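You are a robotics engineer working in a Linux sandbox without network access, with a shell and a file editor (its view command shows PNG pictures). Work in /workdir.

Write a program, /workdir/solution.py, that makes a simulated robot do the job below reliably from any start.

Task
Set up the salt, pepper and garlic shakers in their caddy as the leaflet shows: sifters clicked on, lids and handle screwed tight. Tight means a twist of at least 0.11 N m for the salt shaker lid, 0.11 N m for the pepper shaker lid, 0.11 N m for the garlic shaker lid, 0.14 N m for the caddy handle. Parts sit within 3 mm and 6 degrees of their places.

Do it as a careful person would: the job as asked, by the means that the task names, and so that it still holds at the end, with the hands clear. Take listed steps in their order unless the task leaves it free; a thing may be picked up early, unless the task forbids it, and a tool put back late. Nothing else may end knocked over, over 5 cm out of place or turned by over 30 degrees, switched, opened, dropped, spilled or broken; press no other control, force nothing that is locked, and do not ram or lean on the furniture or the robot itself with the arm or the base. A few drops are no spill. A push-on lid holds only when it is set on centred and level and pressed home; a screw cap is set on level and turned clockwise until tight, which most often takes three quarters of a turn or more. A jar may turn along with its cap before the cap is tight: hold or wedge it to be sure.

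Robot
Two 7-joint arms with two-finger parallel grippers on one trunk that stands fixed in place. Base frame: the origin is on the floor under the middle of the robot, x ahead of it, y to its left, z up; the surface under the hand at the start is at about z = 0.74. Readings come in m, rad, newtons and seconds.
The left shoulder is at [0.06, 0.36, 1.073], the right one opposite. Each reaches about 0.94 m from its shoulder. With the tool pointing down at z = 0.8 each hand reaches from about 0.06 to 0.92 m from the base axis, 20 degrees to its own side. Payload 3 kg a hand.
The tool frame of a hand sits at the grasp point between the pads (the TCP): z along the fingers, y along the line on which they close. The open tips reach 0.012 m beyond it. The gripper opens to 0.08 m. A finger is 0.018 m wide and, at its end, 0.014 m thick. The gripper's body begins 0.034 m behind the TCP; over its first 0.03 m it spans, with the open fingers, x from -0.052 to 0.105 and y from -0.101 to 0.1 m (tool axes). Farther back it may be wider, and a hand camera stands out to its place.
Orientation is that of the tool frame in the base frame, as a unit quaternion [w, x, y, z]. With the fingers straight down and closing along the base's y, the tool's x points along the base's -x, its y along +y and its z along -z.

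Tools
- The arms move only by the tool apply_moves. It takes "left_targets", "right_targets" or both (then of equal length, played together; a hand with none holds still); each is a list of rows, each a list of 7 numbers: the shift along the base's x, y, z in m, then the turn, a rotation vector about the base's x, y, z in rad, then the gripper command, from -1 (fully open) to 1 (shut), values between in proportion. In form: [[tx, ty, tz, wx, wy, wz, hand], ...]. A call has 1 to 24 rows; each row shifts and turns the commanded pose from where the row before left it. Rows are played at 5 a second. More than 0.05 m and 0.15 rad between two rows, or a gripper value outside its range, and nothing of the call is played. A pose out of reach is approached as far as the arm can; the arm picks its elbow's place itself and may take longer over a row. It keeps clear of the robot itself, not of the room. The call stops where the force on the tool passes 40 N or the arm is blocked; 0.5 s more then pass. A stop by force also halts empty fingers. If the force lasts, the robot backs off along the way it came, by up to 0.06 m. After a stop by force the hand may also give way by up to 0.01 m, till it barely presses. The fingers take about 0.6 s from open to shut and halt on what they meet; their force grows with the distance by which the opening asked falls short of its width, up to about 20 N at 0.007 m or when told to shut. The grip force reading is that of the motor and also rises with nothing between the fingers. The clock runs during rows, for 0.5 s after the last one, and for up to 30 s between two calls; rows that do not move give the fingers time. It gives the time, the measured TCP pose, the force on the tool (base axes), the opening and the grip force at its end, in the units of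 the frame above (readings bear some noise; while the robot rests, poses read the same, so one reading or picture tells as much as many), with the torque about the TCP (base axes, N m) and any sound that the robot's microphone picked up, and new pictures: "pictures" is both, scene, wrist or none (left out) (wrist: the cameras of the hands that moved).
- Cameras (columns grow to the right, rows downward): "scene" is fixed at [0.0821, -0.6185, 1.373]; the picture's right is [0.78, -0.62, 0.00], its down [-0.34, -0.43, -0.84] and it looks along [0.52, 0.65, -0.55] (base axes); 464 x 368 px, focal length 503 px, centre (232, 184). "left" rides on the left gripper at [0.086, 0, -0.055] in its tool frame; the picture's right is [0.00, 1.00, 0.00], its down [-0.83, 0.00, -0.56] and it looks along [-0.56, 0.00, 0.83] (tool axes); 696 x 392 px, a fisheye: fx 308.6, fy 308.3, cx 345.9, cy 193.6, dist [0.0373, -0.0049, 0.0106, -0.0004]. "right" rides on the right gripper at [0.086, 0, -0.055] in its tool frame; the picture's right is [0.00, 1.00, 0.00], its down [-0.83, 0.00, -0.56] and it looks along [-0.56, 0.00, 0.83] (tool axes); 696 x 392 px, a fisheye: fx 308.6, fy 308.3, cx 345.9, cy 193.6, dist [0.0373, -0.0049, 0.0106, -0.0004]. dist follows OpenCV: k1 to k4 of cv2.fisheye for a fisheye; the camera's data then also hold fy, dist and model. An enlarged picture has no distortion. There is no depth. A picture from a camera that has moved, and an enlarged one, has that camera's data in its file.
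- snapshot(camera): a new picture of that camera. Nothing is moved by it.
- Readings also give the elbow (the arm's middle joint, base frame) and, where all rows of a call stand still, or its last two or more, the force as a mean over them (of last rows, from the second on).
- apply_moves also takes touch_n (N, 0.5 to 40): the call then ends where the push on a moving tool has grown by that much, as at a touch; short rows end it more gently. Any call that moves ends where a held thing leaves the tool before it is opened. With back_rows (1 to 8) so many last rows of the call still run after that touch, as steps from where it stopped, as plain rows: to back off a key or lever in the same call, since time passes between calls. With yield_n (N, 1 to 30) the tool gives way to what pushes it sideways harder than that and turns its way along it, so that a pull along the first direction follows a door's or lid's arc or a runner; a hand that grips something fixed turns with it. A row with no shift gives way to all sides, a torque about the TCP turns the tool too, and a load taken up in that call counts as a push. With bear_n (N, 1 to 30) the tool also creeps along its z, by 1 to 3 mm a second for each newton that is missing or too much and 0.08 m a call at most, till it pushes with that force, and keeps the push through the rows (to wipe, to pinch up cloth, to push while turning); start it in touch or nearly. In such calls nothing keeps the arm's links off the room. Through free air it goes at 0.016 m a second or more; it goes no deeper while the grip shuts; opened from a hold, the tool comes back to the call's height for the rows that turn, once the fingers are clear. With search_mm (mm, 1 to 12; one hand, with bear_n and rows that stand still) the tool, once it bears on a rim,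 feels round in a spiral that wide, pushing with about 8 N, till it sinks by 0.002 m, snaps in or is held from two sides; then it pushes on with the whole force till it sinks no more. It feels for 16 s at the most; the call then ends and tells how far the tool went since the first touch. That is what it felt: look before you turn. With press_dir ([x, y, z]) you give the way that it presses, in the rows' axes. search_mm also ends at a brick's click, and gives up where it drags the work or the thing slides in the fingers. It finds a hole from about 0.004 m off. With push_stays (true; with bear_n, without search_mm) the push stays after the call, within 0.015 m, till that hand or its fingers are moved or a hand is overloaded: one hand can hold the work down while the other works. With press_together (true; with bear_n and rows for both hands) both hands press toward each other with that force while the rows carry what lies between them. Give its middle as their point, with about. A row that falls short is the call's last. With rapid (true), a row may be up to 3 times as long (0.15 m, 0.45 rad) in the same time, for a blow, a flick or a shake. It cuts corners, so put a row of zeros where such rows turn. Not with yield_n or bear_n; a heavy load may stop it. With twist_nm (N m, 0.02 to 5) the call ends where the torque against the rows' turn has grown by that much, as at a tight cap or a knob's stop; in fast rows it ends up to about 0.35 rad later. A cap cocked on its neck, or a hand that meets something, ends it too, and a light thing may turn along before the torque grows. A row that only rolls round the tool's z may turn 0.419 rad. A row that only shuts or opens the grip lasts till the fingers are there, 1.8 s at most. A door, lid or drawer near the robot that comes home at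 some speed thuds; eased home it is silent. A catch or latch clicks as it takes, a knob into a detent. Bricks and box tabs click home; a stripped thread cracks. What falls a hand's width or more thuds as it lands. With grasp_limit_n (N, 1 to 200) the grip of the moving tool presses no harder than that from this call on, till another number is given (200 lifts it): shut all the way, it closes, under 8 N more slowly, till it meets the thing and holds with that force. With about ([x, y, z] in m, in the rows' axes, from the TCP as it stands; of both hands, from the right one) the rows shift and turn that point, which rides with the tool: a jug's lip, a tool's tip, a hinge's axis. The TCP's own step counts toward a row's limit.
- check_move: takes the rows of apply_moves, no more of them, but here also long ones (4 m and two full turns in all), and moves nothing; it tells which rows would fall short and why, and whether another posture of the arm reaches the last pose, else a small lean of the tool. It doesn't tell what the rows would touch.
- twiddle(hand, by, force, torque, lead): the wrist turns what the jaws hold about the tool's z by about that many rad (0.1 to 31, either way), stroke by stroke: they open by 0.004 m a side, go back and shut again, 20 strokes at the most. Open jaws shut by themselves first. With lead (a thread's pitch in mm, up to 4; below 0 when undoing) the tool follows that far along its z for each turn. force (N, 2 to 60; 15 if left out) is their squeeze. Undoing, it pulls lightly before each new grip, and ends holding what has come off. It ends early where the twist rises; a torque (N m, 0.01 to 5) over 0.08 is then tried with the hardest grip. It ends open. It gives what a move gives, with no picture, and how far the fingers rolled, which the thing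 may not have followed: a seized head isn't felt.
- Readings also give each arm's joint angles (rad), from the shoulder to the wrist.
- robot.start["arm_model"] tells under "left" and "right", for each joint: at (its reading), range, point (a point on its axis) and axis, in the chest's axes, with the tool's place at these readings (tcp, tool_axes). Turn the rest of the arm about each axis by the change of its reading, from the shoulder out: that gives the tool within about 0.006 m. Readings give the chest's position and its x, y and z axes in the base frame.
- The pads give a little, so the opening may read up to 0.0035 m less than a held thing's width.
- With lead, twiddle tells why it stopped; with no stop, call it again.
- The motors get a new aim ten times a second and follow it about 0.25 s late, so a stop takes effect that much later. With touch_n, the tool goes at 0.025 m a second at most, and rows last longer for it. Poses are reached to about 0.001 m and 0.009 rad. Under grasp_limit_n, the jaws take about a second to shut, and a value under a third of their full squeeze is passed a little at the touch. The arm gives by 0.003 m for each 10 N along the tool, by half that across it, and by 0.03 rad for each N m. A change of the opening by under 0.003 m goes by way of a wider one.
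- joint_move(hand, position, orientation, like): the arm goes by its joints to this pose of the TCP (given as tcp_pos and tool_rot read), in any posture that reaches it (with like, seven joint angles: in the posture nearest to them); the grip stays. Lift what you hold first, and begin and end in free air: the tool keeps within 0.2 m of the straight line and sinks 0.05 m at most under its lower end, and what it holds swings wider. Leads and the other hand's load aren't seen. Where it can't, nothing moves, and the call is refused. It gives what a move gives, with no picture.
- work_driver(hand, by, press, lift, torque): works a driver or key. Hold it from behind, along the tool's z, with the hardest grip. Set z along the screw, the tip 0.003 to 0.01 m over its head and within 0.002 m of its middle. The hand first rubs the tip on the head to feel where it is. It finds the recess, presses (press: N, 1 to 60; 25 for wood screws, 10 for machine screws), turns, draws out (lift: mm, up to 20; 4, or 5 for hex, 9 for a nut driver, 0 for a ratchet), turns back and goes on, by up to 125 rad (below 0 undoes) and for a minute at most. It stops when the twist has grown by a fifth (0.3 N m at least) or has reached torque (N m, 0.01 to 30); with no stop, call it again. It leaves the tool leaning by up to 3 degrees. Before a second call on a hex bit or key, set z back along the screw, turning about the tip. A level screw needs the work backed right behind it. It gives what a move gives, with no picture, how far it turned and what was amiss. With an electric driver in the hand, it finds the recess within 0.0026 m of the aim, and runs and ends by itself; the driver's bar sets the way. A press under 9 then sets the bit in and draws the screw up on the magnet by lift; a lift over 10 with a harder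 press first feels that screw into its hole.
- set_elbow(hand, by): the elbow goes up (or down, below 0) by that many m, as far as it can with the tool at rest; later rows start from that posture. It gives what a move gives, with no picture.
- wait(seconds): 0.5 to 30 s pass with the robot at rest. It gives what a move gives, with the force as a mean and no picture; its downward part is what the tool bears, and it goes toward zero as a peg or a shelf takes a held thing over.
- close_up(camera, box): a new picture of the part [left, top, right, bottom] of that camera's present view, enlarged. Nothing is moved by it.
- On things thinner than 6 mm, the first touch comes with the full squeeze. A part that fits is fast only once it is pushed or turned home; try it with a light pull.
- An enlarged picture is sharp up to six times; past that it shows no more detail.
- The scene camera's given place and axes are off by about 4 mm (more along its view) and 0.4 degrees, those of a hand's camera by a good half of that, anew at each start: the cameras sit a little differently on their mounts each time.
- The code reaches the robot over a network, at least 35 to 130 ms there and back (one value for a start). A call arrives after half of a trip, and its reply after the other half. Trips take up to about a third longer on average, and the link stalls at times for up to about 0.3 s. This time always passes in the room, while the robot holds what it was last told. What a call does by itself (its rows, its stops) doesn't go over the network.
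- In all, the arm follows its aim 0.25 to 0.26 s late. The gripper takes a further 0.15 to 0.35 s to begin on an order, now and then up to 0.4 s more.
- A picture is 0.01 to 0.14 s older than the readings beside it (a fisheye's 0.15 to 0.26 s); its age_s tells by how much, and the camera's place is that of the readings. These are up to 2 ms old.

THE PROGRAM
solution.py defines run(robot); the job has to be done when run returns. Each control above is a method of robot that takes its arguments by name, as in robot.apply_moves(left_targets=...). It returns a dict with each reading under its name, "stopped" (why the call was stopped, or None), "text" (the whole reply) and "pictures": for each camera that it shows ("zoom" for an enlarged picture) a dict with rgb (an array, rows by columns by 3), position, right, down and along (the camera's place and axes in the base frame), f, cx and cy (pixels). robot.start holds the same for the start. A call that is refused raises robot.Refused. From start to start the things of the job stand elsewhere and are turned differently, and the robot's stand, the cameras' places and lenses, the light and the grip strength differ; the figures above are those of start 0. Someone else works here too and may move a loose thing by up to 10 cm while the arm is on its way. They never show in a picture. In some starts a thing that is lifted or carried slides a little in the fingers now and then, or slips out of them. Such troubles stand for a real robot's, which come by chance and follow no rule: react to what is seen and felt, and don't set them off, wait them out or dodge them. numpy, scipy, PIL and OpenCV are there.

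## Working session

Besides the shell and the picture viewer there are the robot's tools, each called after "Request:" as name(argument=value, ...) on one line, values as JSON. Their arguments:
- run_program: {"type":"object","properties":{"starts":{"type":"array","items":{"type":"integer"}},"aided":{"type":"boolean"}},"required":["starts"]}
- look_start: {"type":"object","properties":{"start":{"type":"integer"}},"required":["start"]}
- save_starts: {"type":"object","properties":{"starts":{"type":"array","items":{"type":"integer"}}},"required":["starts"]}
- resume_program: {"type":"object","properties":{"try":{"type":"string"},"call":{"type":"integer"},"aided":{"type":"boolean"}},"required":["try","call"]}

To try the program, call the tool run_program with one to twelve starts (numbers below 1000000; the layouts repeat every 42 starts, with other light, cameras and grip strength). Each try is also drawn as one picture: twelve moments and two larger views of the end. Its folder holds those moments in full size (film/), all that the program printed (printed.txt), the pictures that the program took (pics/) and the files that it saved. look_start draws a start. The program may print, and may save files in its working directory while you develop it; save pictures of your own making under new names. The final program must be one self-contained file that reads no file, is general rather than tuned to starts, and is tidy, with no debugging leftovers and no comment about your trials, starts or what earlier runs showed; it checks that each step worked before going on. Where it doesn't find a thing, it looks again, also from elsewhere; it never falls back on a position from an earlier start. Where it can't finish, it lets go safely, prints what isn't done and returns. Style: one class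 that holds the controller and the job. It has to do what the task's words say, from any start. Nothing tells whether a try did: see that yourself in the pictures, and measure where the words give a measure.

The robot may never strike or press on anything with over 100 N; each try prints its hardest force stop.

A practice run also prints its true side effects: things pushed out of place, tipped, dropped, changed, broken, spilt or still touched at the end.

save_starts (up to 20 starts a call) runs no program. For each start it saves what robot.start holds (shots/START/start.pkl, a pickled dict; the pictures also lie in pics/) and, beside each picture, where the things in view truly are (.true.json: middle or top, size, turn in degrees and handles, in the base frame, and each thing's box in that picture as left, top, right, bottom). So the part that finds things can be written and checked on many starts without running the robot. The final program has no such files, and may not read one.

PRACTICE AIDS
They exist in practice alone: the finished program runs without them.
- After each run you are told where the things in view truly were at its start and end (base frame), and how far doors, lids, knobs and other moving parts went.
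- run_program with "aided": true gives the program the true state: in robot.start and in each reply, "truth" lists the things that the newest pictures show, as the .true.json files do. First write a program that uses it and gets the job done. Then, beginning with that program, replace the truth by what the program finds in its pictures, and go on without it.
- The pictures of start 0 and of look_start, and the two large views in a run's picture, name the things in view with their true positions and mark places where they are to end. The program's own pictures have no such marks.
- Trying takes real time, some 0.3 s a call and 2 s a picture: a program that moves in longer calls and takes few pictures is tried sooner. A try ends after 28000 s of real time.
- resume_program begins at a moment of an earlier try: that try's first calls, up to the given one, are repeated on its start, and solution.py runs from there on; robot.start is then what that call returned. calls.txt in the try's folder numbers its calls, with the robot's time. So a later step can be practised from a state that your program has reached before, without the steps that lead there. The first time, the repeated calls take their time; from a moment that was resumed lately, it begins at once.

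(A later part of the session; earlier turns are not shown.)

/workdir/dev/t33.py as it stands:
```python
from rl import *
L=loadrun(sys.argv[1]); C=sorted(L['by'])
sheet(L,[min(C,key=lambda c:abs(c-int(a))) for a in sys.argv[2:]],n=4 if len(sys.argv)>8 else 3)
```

View /workdir/v/a.png

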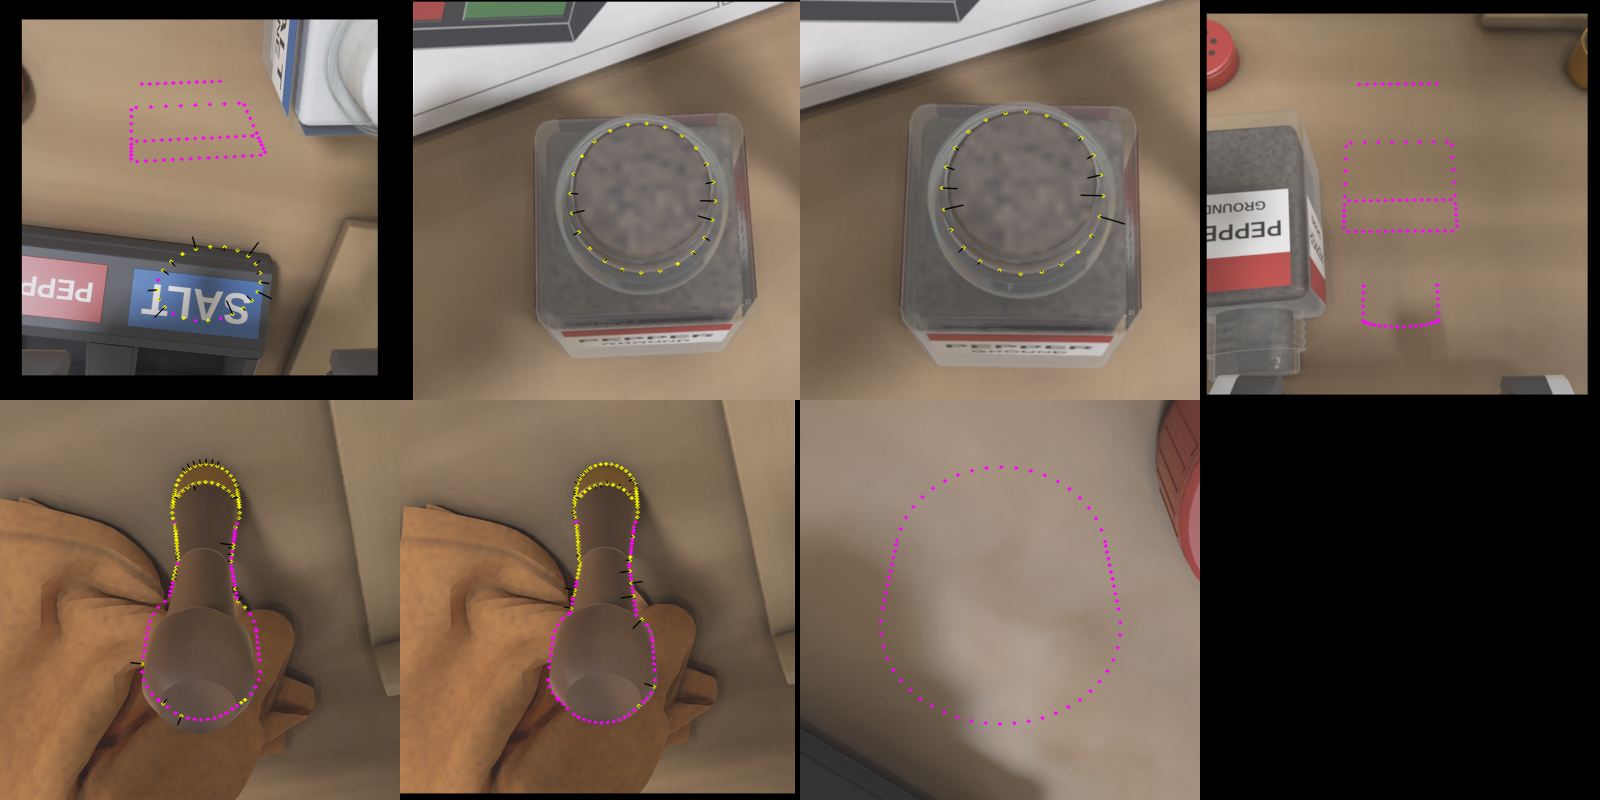

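```bash
cd /workdir && grep  "^!! #1[0-3]" -B5 runs/019_start103/log.txt | grep -v inspect | cut -c1-200 | head -24; grep -A14 "^!! #137" runs/019_start103/log.txt | grep "plan\|apply" | cut -c1-150; echo; grep -B8 -A6 "^!! #325" runs/019_start106/log.txt | cut -c1-260; grep -h "plan " runs/019_start106/log.txt | awk '{print $1,$3,$4,$5,$6,$7,$8,$9,$10,$11,$12,$13}' | grep "lean[3-9][0-9]" | uniq | head
```

```text
  #106 plan salt sifter c8.0 left seat_goals h14.5 lam-0 lean0 tw0.89 st0.681  4.7s
   #109 [246] apply_m left p[0.7986, 0.1808, 0.7622] F[0.4, -0.7, -0.2] M[0.04, -0.01, -0.01] w0.0437 
   #110 [247] apply_m left p[0.7987, 0.1806, 0.7611] F[0.4, -0.5, -0.1] M[-0.01, 0.01, 0.03] w0.0437 stopped in row 1 (left hand): touch
!! #110 [247] reach_for: the fingers met something beside the salt sifter best 0.00
--
  #115 plan salt sifter c11.2 left seat_goals h14.5 lam-0 lean0 tw0.89 st0.681  5.0s
   #118 [267] apply_m left p[0.7982, 0.1818, 0.7626] F[0.4, -1.9, 1.5] M[0.09, -0.02, -0.01] w0.0433 
   #119 [268] apply_m left p[0.7982, 0.1813, 0.7621] F[-1.2, 0.0, 1.0] M[0.06, -0.01, 0.03] w0.0438 stopped in row 1 (left hand): touch
!! #119 [268] reach_for: the fingers met something beside the salt sifter best 0.00
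--
  #124 plan salt sifter c13.6 left seat_goals h14.5 lam-0 lean0 tw0.89 st0.681  5.4s
   #127 [292] apply_m left p[0.7989, 0.1818, 0.762] F[-1.0, -0.9, -0.1] M[0.0, 0.03, -0.02] w0.0435 
   #128 [293] apply_m left p[0.7989, 0.1818, 0.7616] F[0.4, -0.5, 0.4] M[0.05, 0.0, 0.0] w0.0435 stopped in row 1 (left hand): touch
!! #128 [293] reach_for: the fingers met something beside the salt sifter best 0.00
--
  #133 plan salt sifter c16.7 left seat_goals h14.5 lam-0 lean0 tw0.89 st0.681  4.8s
   #136 [318] apply_m left p[0.799, 0.1807, 0.7627] F[0.0, 0.0, -0.3] M[0.03, 0.01, 0.0] w0.0441 
   #137 [319] apply_m left p[0.7981, 0.1809, 0.7582] F[0.7, -1.0, 0.9] M[0.04, -0.02, -0.01] w0.0441 stopped in row 1 (left hand): touch
!! #137 [319] reach_for: the fingers met something beside the salt sifter best 0.00
  #139 plan salt sifter c19.7 left seat_goals h14.5 lam-0 lean0 tw0.89 st0.681  5.7s
  #139 plan salt sifter c19.6 left seat_goals h14.5 lam-0 lean0 tw0.89 st0.681  4.5s
  #142 plan salt sifter c19.7 left seat_goals h14.5 lam-0 lean0 tw0.89 st0.681  5.1s
   #145 [344] apply_m left p[0.7992, 0.1821, 0.7629] F[-0.3, -0.5, -0.5] M[-0.01, -0.01, 0.0] w0.0441 
   #146 [345] apply_m left p[0.7988, 0.181, 0.7556] F[0.3, 0.2, 0.6] M[0.0, 0.01, -0.02] w0.0441 

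  #318 inspect at(747.6 -302.4 801.5) t0.0 ERR(-0.4 -0.4 0.5) tt0 ty-154.0 s0.65 
  #318 plan caddy handle c1.5 right seat_goals h108.5 lam7 lean8 tw-0.32 st0.579  
  #320 inspect at(747.6 -302.6 801.5) t0.0 ERR(-0.4 -0.6 0.5) tt0 ty-154.0 s0.63 
   #321 [748] apply_m right p[0.7476, -0.3016, 0.8572] F[0.4, -0.9, 0.2] M[-0.02, -0.01, -0.01] w0.0395 
   #322 [749] apply_m right p[0.7475, -0.3041, 0.8492] F[-0.1, -0.2, -0.2] M[-0.01, -0.03, 0.03] w0.0395 
  #322 reach_for off(-0.1 -1.5 0.7)  
  #323 set_grip 0.0291  
   #325 [755] apply_m right p[0.7325, -0.0141, 1.0033] F[-0.3, 0.6, -0.7] M[0.02, -0.02, 0.02] w0.0291  right hand out of reach, approached as far as the arm can: row 12 (row 12: joint 1 at its end (1 is at the shoulder); short by 0.021 m and 0.0 rad)
!! #325 [755] go: the right hand did not arrive: None best 0.00
   #326 [756] apply_m right p[0.7339, -0.016, 1.0131] F[0.5, 0.1, -1.0] M[0.0, 0.01, -0.01] w0.0291  right hand out of reach, approached as far as the arm can: row 1 (row 1: joint 1 at its end (1 is at the shoulder); short by 0.009 m and 0.0 rad)
  #329 measure_held True at(481.0 -18.8 959.4) t1.3 ERR(-1.0 -0.8 -0.6) tt0 ty-154.0 tcp-in-part(0.9 0.4 109.0) axis[-0.1043 -0.0101 -0.9945] s0.71 
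   #331 [762] apply_m right p[0.4802, -0.0198, 0.8541] F[0.0, -0.4, -0.3] M[0.04, 0.03, 0.02] w0.0291 
   #332 [763] apply_m right p[0.4808, -0.0198, 0.8493] F[-1.5, -0.2, 0.5] M[-0.07, -0.02, 0.03] w0.0291 stopped in row 2 (right hand): touch
  #332 lower True off(-0.1 -0.2 0.3)  
  #333 set_grip 0.0513  
#46 pepper shaker c6.3 left standing_goals h65.0 lam38 lean53 tw0.15 st0.618 
#49 pepper shaker c6.1 left standing_goals h65.0 lam38 lean50 tw0.17 st0.608 
```

```bash
cd /workdir && python dev/t33.py 019_start103 105 108 117 126 135 144
```

```text
(no output)
```

View /workdir/v/a.png

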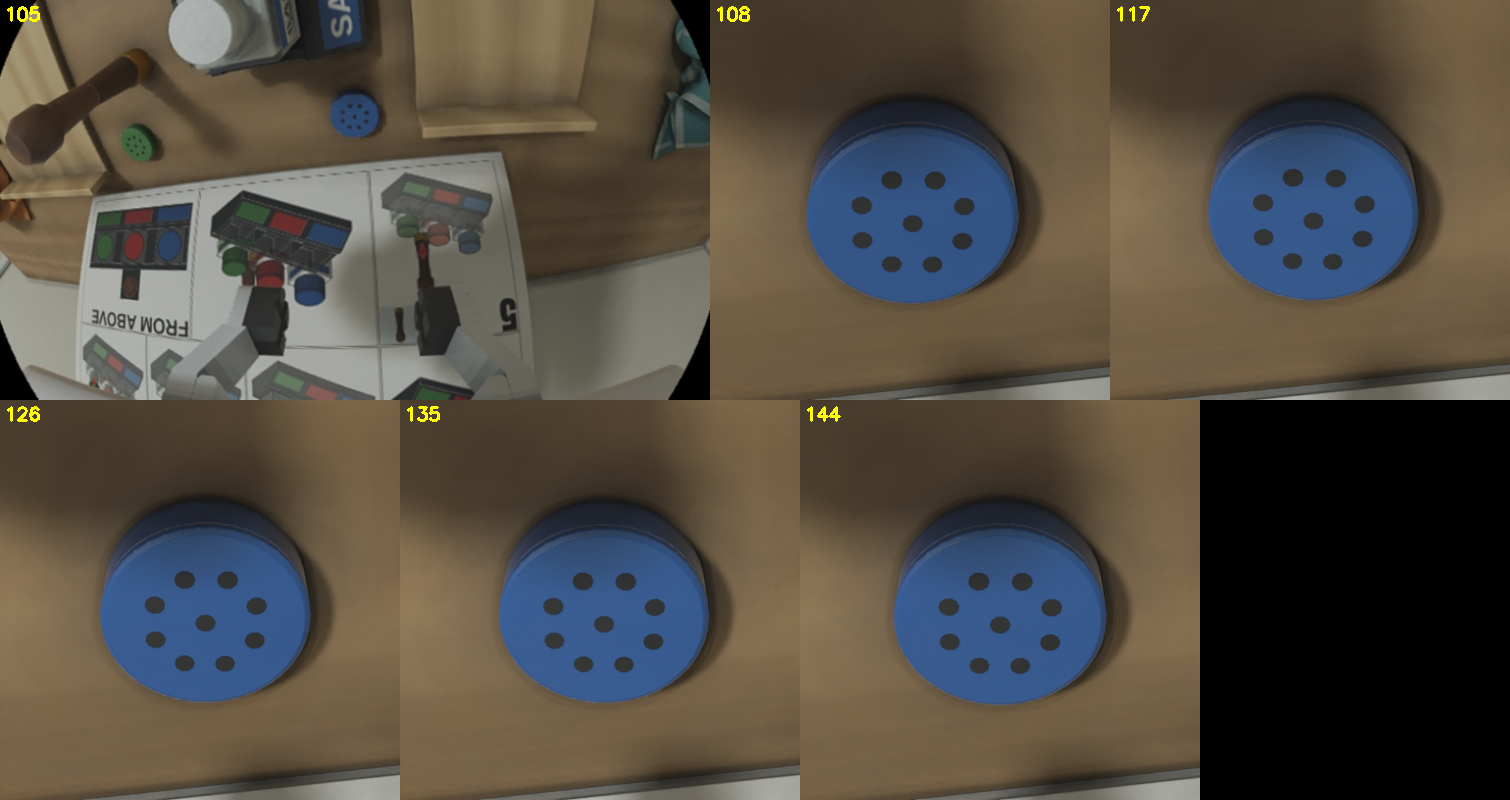

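```bash
cd /workdir && wc -l src/* && cat src/p1*
```

```text
  176 src/p1_geometry.py
  289 src/p2_vision.py
  277 src/p3_survey.py
  112 src/p4_arm.py
  782 src/p5_job.py
 1636 total
"""Sets up the salt, pepper and garlic shakers in their caddy, as the leaflet shows.

The hand cameras find every part by fitting the outline of its shape to the edges in
the pictures. Grasps are chosen on a height map of the table. Lengths are in metres,
except in the tables of shapes, and poses are 4 x 4 matrices in the base frame.
"""
from contextlib import suppress
from functools import cache
from itertools import product
from operator import itemgetter
from types import SimpleNamespace

import cv2
import numpy as np
from scipy.spatial import ConvexHull
from scipy.spatial.transform import Rotation

MM = 0.001
TABLE = 0.74
BOARD = 0.009
UP = np.array([0.0, 0.0, 1.0])
SIDE = {'left': 1, 'right': -1}
SPICES = ('salt', 'pepper', 'garlic')

# What lies inside an edge: a spice's colour in print, that colour in glossy plastic (add GLOSSY),
# something dark, the handle's wood, its ferrule, or anything at all.
BLUE, RED, GREEN, GLOSSY, DARK, WALNUT, BRASS, ANY = 0, 1, 2, 3, 6, 7, 8, 9
WOOD = (0.19, -0.25)
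COLOUR = dict(zip(SPICES, (BLUE, RED, GREEN)))

# Shapes, in mm. A part's frame has its origin in the middle of its base and z along its axis.
# Round parts are given as (height, radius) from the base up.
PROFILE = {
    'sifter': [(0, 17.3), (9.8, 17.45), (11, 16.3)],
    'lid': [(0, 21.65), (24.3, 21.55), (27, 18.8)],
    'handle': [(0, 13.25), (17.7, 13.35), (18, 12.45), (59.3, 8.75), (95, 10.9), (101, 14.85), (116, 14.85),
               (123, 9.9)],
}
HEIGHT = {'jar': 0.092, 'sifter': 0.011, 'lid': 0.027, 'handle': 0.123, 'caddy': 0.044, 'pads': 0}
LABEL = SimpleNamespace(plane=23.3, half=18.0, foot=32.3, band=54.4, top=65.35)
FILLING = SimpleNamespace(half=19.5, foot=4.2, radius=13.35, neck=76, top=89.6)
# The caddy's x runs from the salt's pocket to the garlic's, its y from the labels to the stud.
POCKET = {spice: np.array([x, -9, 11]) * MM for spice, x in zip(SPICES, (-72, 0, 72))}
STUD = np.array([0, 50.9, 30.5]) * MM
TAG = SimpleNamespace(half=30.0, low=(-65.6, 21.2), high=(-45.2, 37.1))
RIM = SimpleNamespace(z=39.55, back=24.75, end=105.3, pocket=26.45)
STUD_PROFILE = [(0, 3), (13.2, 3)]
# The straight edges of an open finger's dark pad, in the tool frame.
PAD_LINES = np.array([[(9, 49.5, 10.19), (9, 41.5, 10.02)], [(9, 49.36, -4.5), (9, 49.24, 8.5)],
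                      [(-8, 48.16, -5), (8, 48.17, -5)], [(-9, 40.5, -4.46), (-9, 47.5, -4.67)]])
# The hand camera's nominal pose in the tool frame.
MOUNT = np.array([[0, -0.82698, -0.56223, 0.0857], [1, 0, 0, 0], [0, -0.56223, 0.82698, -0.0542], [0, 0, 0, 1]])


# ---------------------------------------------------------------- geometry

def unit(v):
    return v / np.maximum(np.linalg.norm(v, axis=-1, keepdims=True), 1e-12)


def wrap(angle):
    return (angle + np.pi) % (2 * np.pi) - np.pi


def turn(vector):
    return cv2.Rodrigues(np.asarray(vector, float))[0]


def turn_vector(matrix):
    return Rotation.from_matrix(matrix).as_rotvec()


def swing(a, b):
    """The shortest turn, as a vector, from direction a to direction b."""
    normal = np.cross(a, b)
    if np.linalg.norm(normal) < 1e-9:
        normal = np.cross(a, [0.6, 0.8, 0.1]) * 1e-9
    return unit(normal) * np.arctan2(np.linalg.norm(normal), a @ b)


def frame(rotation=np.eye(3), position=(0, 0, 0)):
    pose = np.eye(4)
    pose[:3, :3], pose[:3, 3] = rotation, position
    return pose


def moved(pose, shift):
    return frame(pose[:3, :3], pose[:3, 3] + shift)


def turned(pose, vector, about):
    rotation = turn(vector)
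    return frame(rotation @ pose[:3, :3], about + rotation @ (pose[:3, 3] - about))


def place(pose, points):
    return np.asarray(points) @ pose[:3, :3].T + pose[:3, 3]


def local(pose, points):
    return (np.asarray(points) - pose[:3, 3]) @ pose[:3, :3]


def tilt(pose):
    return np.arccos(np.clip(pose[2, 2], -1, 1))


def middle(kind, pose):
    return place(pose, UP * HEIGHT[kind] / 2)


def ring(count):
    angles = np.arange(count) * 2 * np.pi / count
    return np.column_stack([np.cos(angles), np.sin(angles), np.zeros(count)])


def box(xs, ys, zs):
    return np.array(list(product(xs, ys, zs)), float) * MM


def drum(radius, low, high):
    return np.vstack([ring(12) * radius + UP * z for z in (low, high)]) * MM


def blocks(kind):
    """A part as a few convex blocks, each given by its corners."""
    if kind == 'caddy':
        return [box((-106, 106), (-55, 25), (0, 40)), box((-106, 106), (-69, -55), (0, 30)),
                box((-19, 19), (25, 69), (0, 11)), drum(11, 0, 44) + STUD * [1, 1, 0]]
    if kind == 'jar':
        return [box((-23, 23), (-23, 23), (0, 71)), drum(16, 71, 92)]
    if kind == 'handle':
        return [drum(12, 0, 85), drum(15, 85, 123)]
    return [drum(PROFILE[kind][0][1], 0, HEIGHT[kind] / MM)]


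def resting(kind, pose, level=TABLE):
    """The pose, raised or lowered until the part stands on the given level."""
    return moved(pose, UP * (level - place(pose, np.vstack(blocks(kind)))[:, 2].min()))


def gripper_blocks(opening):
    """The two pads, the two upper fingers, and the body with the camera, in the tool frame."""
    w = opening / 2 / MM
    pad = box((-9, 9), (w, w + 14.5), (-9, 12.5))
    finger = box((-11, 11), (w + 2, w + 17), (-38, -9))
    finger[::2, 1] += 10 * MM
    mirror = [1, -1, 1]
    return [pad, pad * mirror, finger, finger * mirror,
            box((-23, 23), (-103, 103), (-120, -34)), box((-54, -23), (-10, 10), (-86, -45)),
            box((73, 110), (-15, 15), (-88, -44)), box((23, 110), (-15, 15), (-100, -65)),
            box((-47, 47), (-47, 47), (-200, -110))]


def solids(convex):
    """The planes that bound a list of convex blocks, and the row at which each block's begin."""
    far_below = box((0, 1), (0, 1), (-9001, -9000))
    planes = [np.unique(ConvexHull(block).equations.round(6), axis=0) for block in convex or [far_below]]
    return SimpleNamespace(planes=np.vstack(planes), starts=np.cumsum([0] + [len(p) for p in planes[:-1]]))


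NOTHING = solids([])


def gaps(others, points):
    """How far each point lies outside each of the solids."""
    return np.maximum.reduceat(points @ others.planes[:, :3].T + others.planes[:, 3], others.starts, -1)


def hidden(others, eye, points):
    """Which points lie behind one of the solids, or within a millimetre of that."""
    near, far = (p @ others.planes[:, :3].T + others.planes[:, 3] - MM for p in (eye, points))
    crossing = near / (near - far + 1e-12)
    enter = np.maximum.reduceat(np.where(near > 0, np.where(far > 0, 1, crossing), 0), others.starts, -1)
    leave = np.minimum.reduceat(np.where((near <= 0) & (far > 0), crossing, 1), others.starts, -1)
    return (enter < leave).any(-1)
```

```bash
cd /workdir && cat src/p2*
```

```text
# ---------------------------------------------------------------- pictures

def chroma(rgb):
    """Log red over green, log blue over green, and log brightness."""
    logs = np.log(rgb + 4)
    return logs[..., 0] - logs[..., 1], logs[..., 2] - logs[..., 1], logs.mean(-1)


def tints(rgb):
    """How blue, red and green each pixel is, from 0 to 1."""
    a, b, _ = chroma(rgb)
    pure = np.stack([1.5 * np.minimum(b, -a), np.minimum(a, a + 1.5 * b), 1.5 * np.minimum(-a, -b)], -1)
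    return np.clip((pure - 0.05) / 0.4, 0, 1)


def features(rgb):
    """For each kind of edge but the last, a value that falls across it from the inside out."""
    a, b, light = chroma(rgb)
    off_wood = (np.stack([a, b], -1) - WOOD) @ [[-0.7, 0.7, -0.85], [0.7, 0.7, -0.5]]
    off_wood = np.clip(off_wood / 0.25, 0, 1) * np.interp(np.hypot(a, b), [0.05, 0.11], [0.3, 0.7])[..., None]
    pure = tints(rgb)
    rest = np.stack([-2 * light, np.minimum(6 * a + 2.2 * b, 2.2), np.clip(-2.5 * b - 0.8, 0, 1)], -1)
    return np.concatenate([pure, off_wood + 0.45 * pure, rest], -1)


def white_balance(pictures):
    """Gains that give the wood, which fills most of these pictures, its usual colour."""
    a, b, _ = chroma(np.concatenate([p['rgb'][::3, ::3] for p in pictures]).astype('f4'))
    wood = (a - b > 0.25) & (a - b < 0.8)
    return np.exp([WOOD[0] - np.median(a[wood]), 0, WOOD[1] - np.median(b[wood])]).astype('f4')


def make_view(picture, gains, camera, hand_blocks=()):
    """A picture with its camera's pose and a mask of what neither the hand nor the lens's rim hides."""
    view = SimpleNamespace(
        rgb=cv2.GaussianBlur(picture['rgb'].astype('f4') * gains, (0, 0), 0.7),
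        pose=camera, eye=camera[:3, 3], dist=picture.get('dist'),
        focal=np.array([picture['f'], picture.get('fy', picture['f'])]),
        centre=np.array([picture['cx'], picture['cy']]) - 0.5)
    mask = np.ones(view.rgb.shape[:2], 'u1')
    for block in hand_blocks:
        if local(camera, block)[:, 2].min() > 0.01:
            cv2.fillConvexPoly(mask, cv2.convexHull(np.round(project(view, block)).astype('i4')), 0)
    if view.dist is not None:
        rows, columns = np.ogrid[:mask.shape[0], :mask.shape[1]]
        mask[np.hypot(columns - view.centre[0], rows - view.centre[1]) > 1.1 * view.focal[0]] = 0
    mask[[0, -1]] = mask[:, [0, -1]] = 0
    view.mask = cv2.erode(mask, np.ones((7, 7))) > 0
    return view


def fisheye_factor(view, angle):
    return np.polyval([*view.dist[::-1], 1], angle ** 2)


def project(view, points):
    p = local(view.pose, points)
    if view.dist is None:
        scale = 1 / np.maximum(p[..., 2], 1e-3)
    else:
        off_axis = np.hypot(p[..., 0], p[..., 1]) + 1e-12
        angle = np.arctan2(off_axis, p[..., 2])
        scale = angle * fisheye_factor(view, np.minimum(angle, 1.3)) / off_axis
    return p[..., :2] * scale[..., None] * view.focal + view.centre


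def on_level(view, pixels, z):
    """Where the rays through pixels meet the height z."""
    xy = (np.asarray(pixels) - view.centre) / view.focal
    if view.dist is not None:
        angle = radius = np.linalg.norm(xy, axis=-1, keepdims=True) + 1e-12
        for _ in range(5):
            angle = radius / fisheye_factor(view, angle)
        xy = xy * np.tan(np.minimum(angle, 1.5)) / radius
    rays = np.concatenate([xy, np.ones_like(xy[..., :1])], -1) @ view.pose[:3, :3].T
    return view.eye + rays * (z - view.eye[2]) / np.minimum(rays[..., 2:], -1e-3)


def sample(image, pixels):
    grid = np.ascontiguousarray(pixels, 'f4')
    return cv2.remap(image, grid, None, cv2.INTER_LINEAR, borderMode=cv2.BORDER_REPLICATE)


def shows(view, points):
    pixels = np.clip(project(view, points), 0, np.array(view.mask.shape[::-1]) - 1).astype(int)
    return view.mask[pixels[..., 1], pixels[..., 0]]


# ---------------------------------------------------------------- outlines
# An outline is an array with a row for each edge point: its place, the edge's direction
# (the inside lies to the left of it), and what the inside looks like.

def edge_rows(points, directions, inside):
    return np.column_stack([points, unit(directions), np.broadcast_to(inside, len(points))])


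def path_edges(corners, inside, spacing=3):
    """Edge points along a path through corners given in mm."""
    rows = []
    for a, b in zip(np.array(corners[:-1], float), np.array(corners[1:], float)):
        length = np.linalg.norm(b - a)
        steps = np.linspace(1.5 / length, 1 - 1.5 / length, int(length / spacing) + 1)[:, None]
        rows.append(edge_rows((a + (b - a) * steps) * MM, np.tile(b - a, (len(steps), 1)), inside))
    return np.vstack(rows)


def circle_edges(radius, z, inside, count, sense=1):
    spokes = ring(count)
    return edge_rows((spokes * radius + UP * z) * MM, sense * np.cross(UP, spokes), inside)


def silhouette(profile, eye, inside):
    """The outline of a round part seen from eye, without what the part itself hides."""
    z, r = np.array(profile, float).T * MM
    spokes = ring(int(10 + 1.8 * r.max() / MM))
    slope = np.diff(r) / np.diff(z)
    facing = (spokes @ eye)[:, None] - r[:-1] - slope * (eye[2] - z[:-1]) > 0
    facing = np.column_stack([np.full(len(spokes), eye[2] < z[0]), facing,
                              np.full(len(spokes), eye[2] > z[-1])])
    i, k = np.nonzero(facing[:, 1:] != facing[:, :-1])
    points = [spokes[i] * r[k, None] + UP * z[k, None]]
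    directions = [np.cross(UP, spokes[i]) * np.where(facing[i, k + 1], 1, -1)[:, None]]
    heights = np.arange(z[0] + 1.2 * MM, z[-1] - MM, 2.5 * MM)
    k = np.searchsorted(z, heights) - 1
    radii = np.interp(heights, z, r)
    cosine = (radii + slope[k] * (eye[2] - heights)) / max(np.hypot(*eye[:2]), 1e-6)
    side = np.abs(cosine) < 0.97
    for sense in (1, -1):
        angle = np.arctan2(eye[1], eye[0]) + sense * np.arccos(cosine[side])
        out = np.column_stack([np.cos(angle), np.sin(angle), 0 * angle])
        points.append(out * radii[side, None] + UP * heights[side, None])
        directions.append(sense * (out * slope[k][side, None] + UP))
    points, directions = np.vstack(points), np.vstack(directions)
    rays = eye - points
    along = (np.r_[z, heights] - points[:, 2:]) / (rays[:, 2:] + 1e-12)
    miss = np.linalg.norm(points[:, None, :2] + along[..., None] * rays[:, None, :2], axis=2) - np.r_[r, radii]
    free = miss.min(1) > -0.05 * MM
    return edge_rows(points[free], directions[free], inside)


def jar_face(colour):
    y, x = -LABEL.plane, LABEL.half
    band = [(-x, y, LABEL.band), (x, y, LABEL.band), (x, y, LABEL.top), (-x, y, LABEL.top)]
    paper = [band[0], (-x, y, LABEL.foot), (x, y, LABEL.foot), band[1]]
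    return np.vstack([path_edges(band + band[:1], colour, 2.5), path_edges(paper, ANY, 5)])


def caddy_tags():
    rows = []
    for spice in SPICES:
        left, right = POCKET[spice][0] / MM + np.array([-1, 1]) * TAG.half
        corners = [(left, *TAG.low), (right, *TAG.low), (right, *TAG.high), (left, *TAG.high)]
        rows.append(path_edges(corners + corners[:1], COLOUR[spice], 4))
    return np.vstack(rows)


def caddy_rim():
    x, y, z = RIM.end, RIM.back, RIM.z
    square = RIM.pocket * np.array([(1, 1, 0), (-1, 1, 0), (-1, -1, 0), (1, -1, 0), (1, 1, 0)])
    paths = [[(x, -34, z), (x, y, z), (-x, y, z), (-x, -34, z)]]
    paths += [square + [*pocket[:2] / MM, z] for pocket in POCKET.values()]
    return np.vstack([path_edges(path, ANY, 6) for path in paths])


PAD_EDGES = np.vstack([path_edges(line, DARK, 0.8) for line in [*PAD_LINES, *PAD_LINES[:, ::-1] * [1, -1, 1]]])
JAR_FACES = {colour: jar_face(colour) for colour in COLOUR.values()}
JAR_FOOT = path_edges([(x, -FILLING.half, FILLING.foot) for x in (-16, 16)], ANY)
CADDY_TAGS = caddy_tags()
CADDY_RIM = caddy_rim()


def facing_quarters(eye, least):
    """The turns that bring a jar's first face to each of those that face eye by at least that cosine."""
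    quarters = [turn(UP * k * np.pi / 2) for k in range(4)]
    return [q for q in quarters if -unit(eye @ q - np.array([0, -LABEL.plane, LABEL.band]) * MM)[1] > least]


def outline(kind, colour, view, pose):
    """The edges of a part that face a camera and are large enough for it, in the part's frame."""
    eye = local(pose, view.eye)
    pixel = np.linalg.norm(eye) / view.focal[0]
    close = bool(pixel < 0.5 * MM)
    rows = [np.zeros((0, 7))]
    if kind == 'pads':
        rows.append(PAD_EDGES)
    elif kind == 'caddy':
        if unit(eye - CADDY_TAGS[:, :3].mean(0)) @ [0, -0.62, 0.79] > 0.2:
            rows.append(CADDY_TAGS)
        rows.append(CADDY_RIM)
        if close:
            rows.append(silhouette(STUD_PROFILE, eye - STUD, ANY) + [*STUD, 0, 0, 0, 0])
    elif kind == 'jar':
        face = np.vstack([JAR_FACES[colour], *[JAR_FOOT] * close])
        for quarter in facing_quarters(eye, max(0.15, pixel / (4.5 * MM))):
            rows.append(edge_rows(face[:, :3] @ quarter.T, face[:, 3:6] @ quarter.T, face[:, 6]))
        if unit(eye - UP * HEIGHT[kind])[2] > 0.4:
            rows.append(circle_edges(FILLING.radius, FILLING.top, ANY, 24))
        elif close:
            neck = silhouette([(FILLING.neck, FILLING.radius), (FILLING.top, FILLING.radius)], eye, ANY)
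            rows.append(neck[neck[:, 2] > FILLING.neck * MM])
    elif kind == 'handle':
        z = PROFILE[kind][1][0]
        body, collar = silhouette(PROFILE[kind], eye, WALNUT), circle_edges(12.45, 18, BRASS, 32, sense=-1)
        body[body[:, 2] < (z + 0.1) * MM, 6] = BRASS
        rows += [body, collar[unit(collar[:, :2]) @ unit(eye - UP * z * MM)[:2] > 0.2]]
    else:
        rows.append(silhouette(PROFILE[kind], eye, colour + GLOSSY))
        if kind == 'sifter' and eye[2] > 0.04 and close:
            rows.append(circle_edges(1.7, HEIGHT[kind] / MM, colour, 8, sense=-1))
    return np.vstack(rows)


# ---------------------------------------------------------------- fitting

def find_edges(view, others, pose, edges, reach):
    """Seeks the picture's edge across each point of an outline, up to reach away.

    Returns the points in view, their outward normals, the edges' offsets along these,
    how clear each edge is (0 to 1), the size of a pixel there and the kind of each edge.
    """
    points = place(pose, edges[:, :3])
    keep = shows(view, points) & ~hidden(others, view.eye, points)
    points, edges = points[keep], edges[keep]
    if not len(points):
        return (points, points, *np.zeros((4, 0)))
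    inside = edges[:, 6].astype(int)
    normals = unit(np.cross(edges[:, 3:6] @ pose[:3, :3].T, view.eye - points))
    pixels = project(view, points)
    across = project(view, points + normals * MM) - pixels
    pixel = MM / np.linalg.norm(across, axis=1)
    span = max(reach / np.median(pixel), 1.5)
    step = max(span / 24, 0.75, 0.12 * MM / np.median(pixel))
    count = int(np.ceil(span / step))
    offsets = np.arange(-count - 3, count + 4) * step
    rgb = sample(view.rgb, pixels[:, None] + unit(across)[:, None] * offsets[:, None])
    rise = np.linalg.norm(rgb[:, 2:] - rgb[:, :-2], axis=2)
    rows = np.arange(len(points))
    value, logs = features(rgb)[rows, :, np.minimum(inside, BRASS)], np.log(rgb + 12)
    fall = np.where((inside == ANY)[:, None], 3 * np.abs(logs[:, 1:-5] - logs[:, 5:-1]).max(2),
                    value[:, :-6] - value[:, 6:])
    fall = np.clip(fall, 0, 1) * ((rise[:, 2:-2] >= rise[:, 1:-3]) & (rise[:, 2:-2] >= rise[:, 3:-1]))
    best = np.argmax(fall * rise[:, 2:-2] ** 0.2 / (1 + (offsets[3:-3] / span) ** 2), axis=1)
    clear = np.clip(fall[rows, best] / 0.2 - 0.4, 0, 1)
    before, peak, after = (rise[rows, best + k] for k in (1, 2, 3))
    fraction = np.clip((after - before) / np.maximum(2 * (2 * peak - before - after), 1e-6), -0.5, 0.5)
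    return points, normals, (offsets[best + 3] + fraction * step) * pixel, clear, pixel, inside


def robust_step(rows, offsets, weights, scale, stiffness, drift):
    """The change of pose that meets most offsets, under a prior from which it has drifted so far."""
    step = np.zeros(6)
    for width in (3, 1.5, 1):
        w = weights / (1 + ((offsets - rows @ step) / (scale * width)) ** 2) ** 2
        step = np.linalg.solve((rows.T * w) @ rows + stiffness, (rows.T * w) @ offsets - stiffness @ drift)
    return step


LOOSE = (0.03, 0.03, 0.03, 0.5, 0.5, 0.5)
LEVEL = (0.03, 0.03, 0.002, 1e-3, 1e-3, 0.5)
FLAT = (0.03, 0.03, 1e-5, 1e-4, 1e-4, 0.5)


def fit(views, kind, colour, pose, reaches, others=NOTHING, spread=LOOSE, axes=np.eye(3)):
    """Fits a part's outline to views, seeking edges within each of reaches (mm) in turn.

    spread is how far the pose may be off, as shifts and turns along axes. Returns the pose
    and its support: about the share of the outline in view that lies on edges.
    """
    basis = np.kron(np.eye(2), axes)
    stiffness = basis @ np.diag(np.array(spread) ** -2.0) @ basis.T
    drift = np.zeros(6)
    for reach in reaches:
        found = [find_edges(view, others, pose, outline(kind, colour, view, pose), reach * MM)
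                 for view in views]
        points, normals, offsets, clear, pixel, inside = map(np.concatenate, zip(*found))
        if clear.sum() < 6:
            return pose, 0.0
        centre = middle(kind, pose)
        rows = np.hstack([normals, np.cross(points - centre, normals)])
        scale = np.maximum(reach * MM / 2.5, pixel)
        faint = (inside == ANY) & (kind == 'jar')
        trust = clear * np.where(faint, np.minimum(np.maximum(1.5 * MM, 3 * pixel) / (reach * MM), 1) ** 3, 1)
        step = robust_step(rows, offsets, trust / scale ** 2, scale, stiffness, drift)
        pose, drift = moved(turned(pose, step[3:], centre), step[:3]), drift + step
    met = clear * (np.abs(offsets - rows @ step) < 0.25 * MM + 0.6 * pixel)
    worth = np.where(faint, 0.35, 1)
    return pose, met @ worth / (worth.sum() + 15)
```

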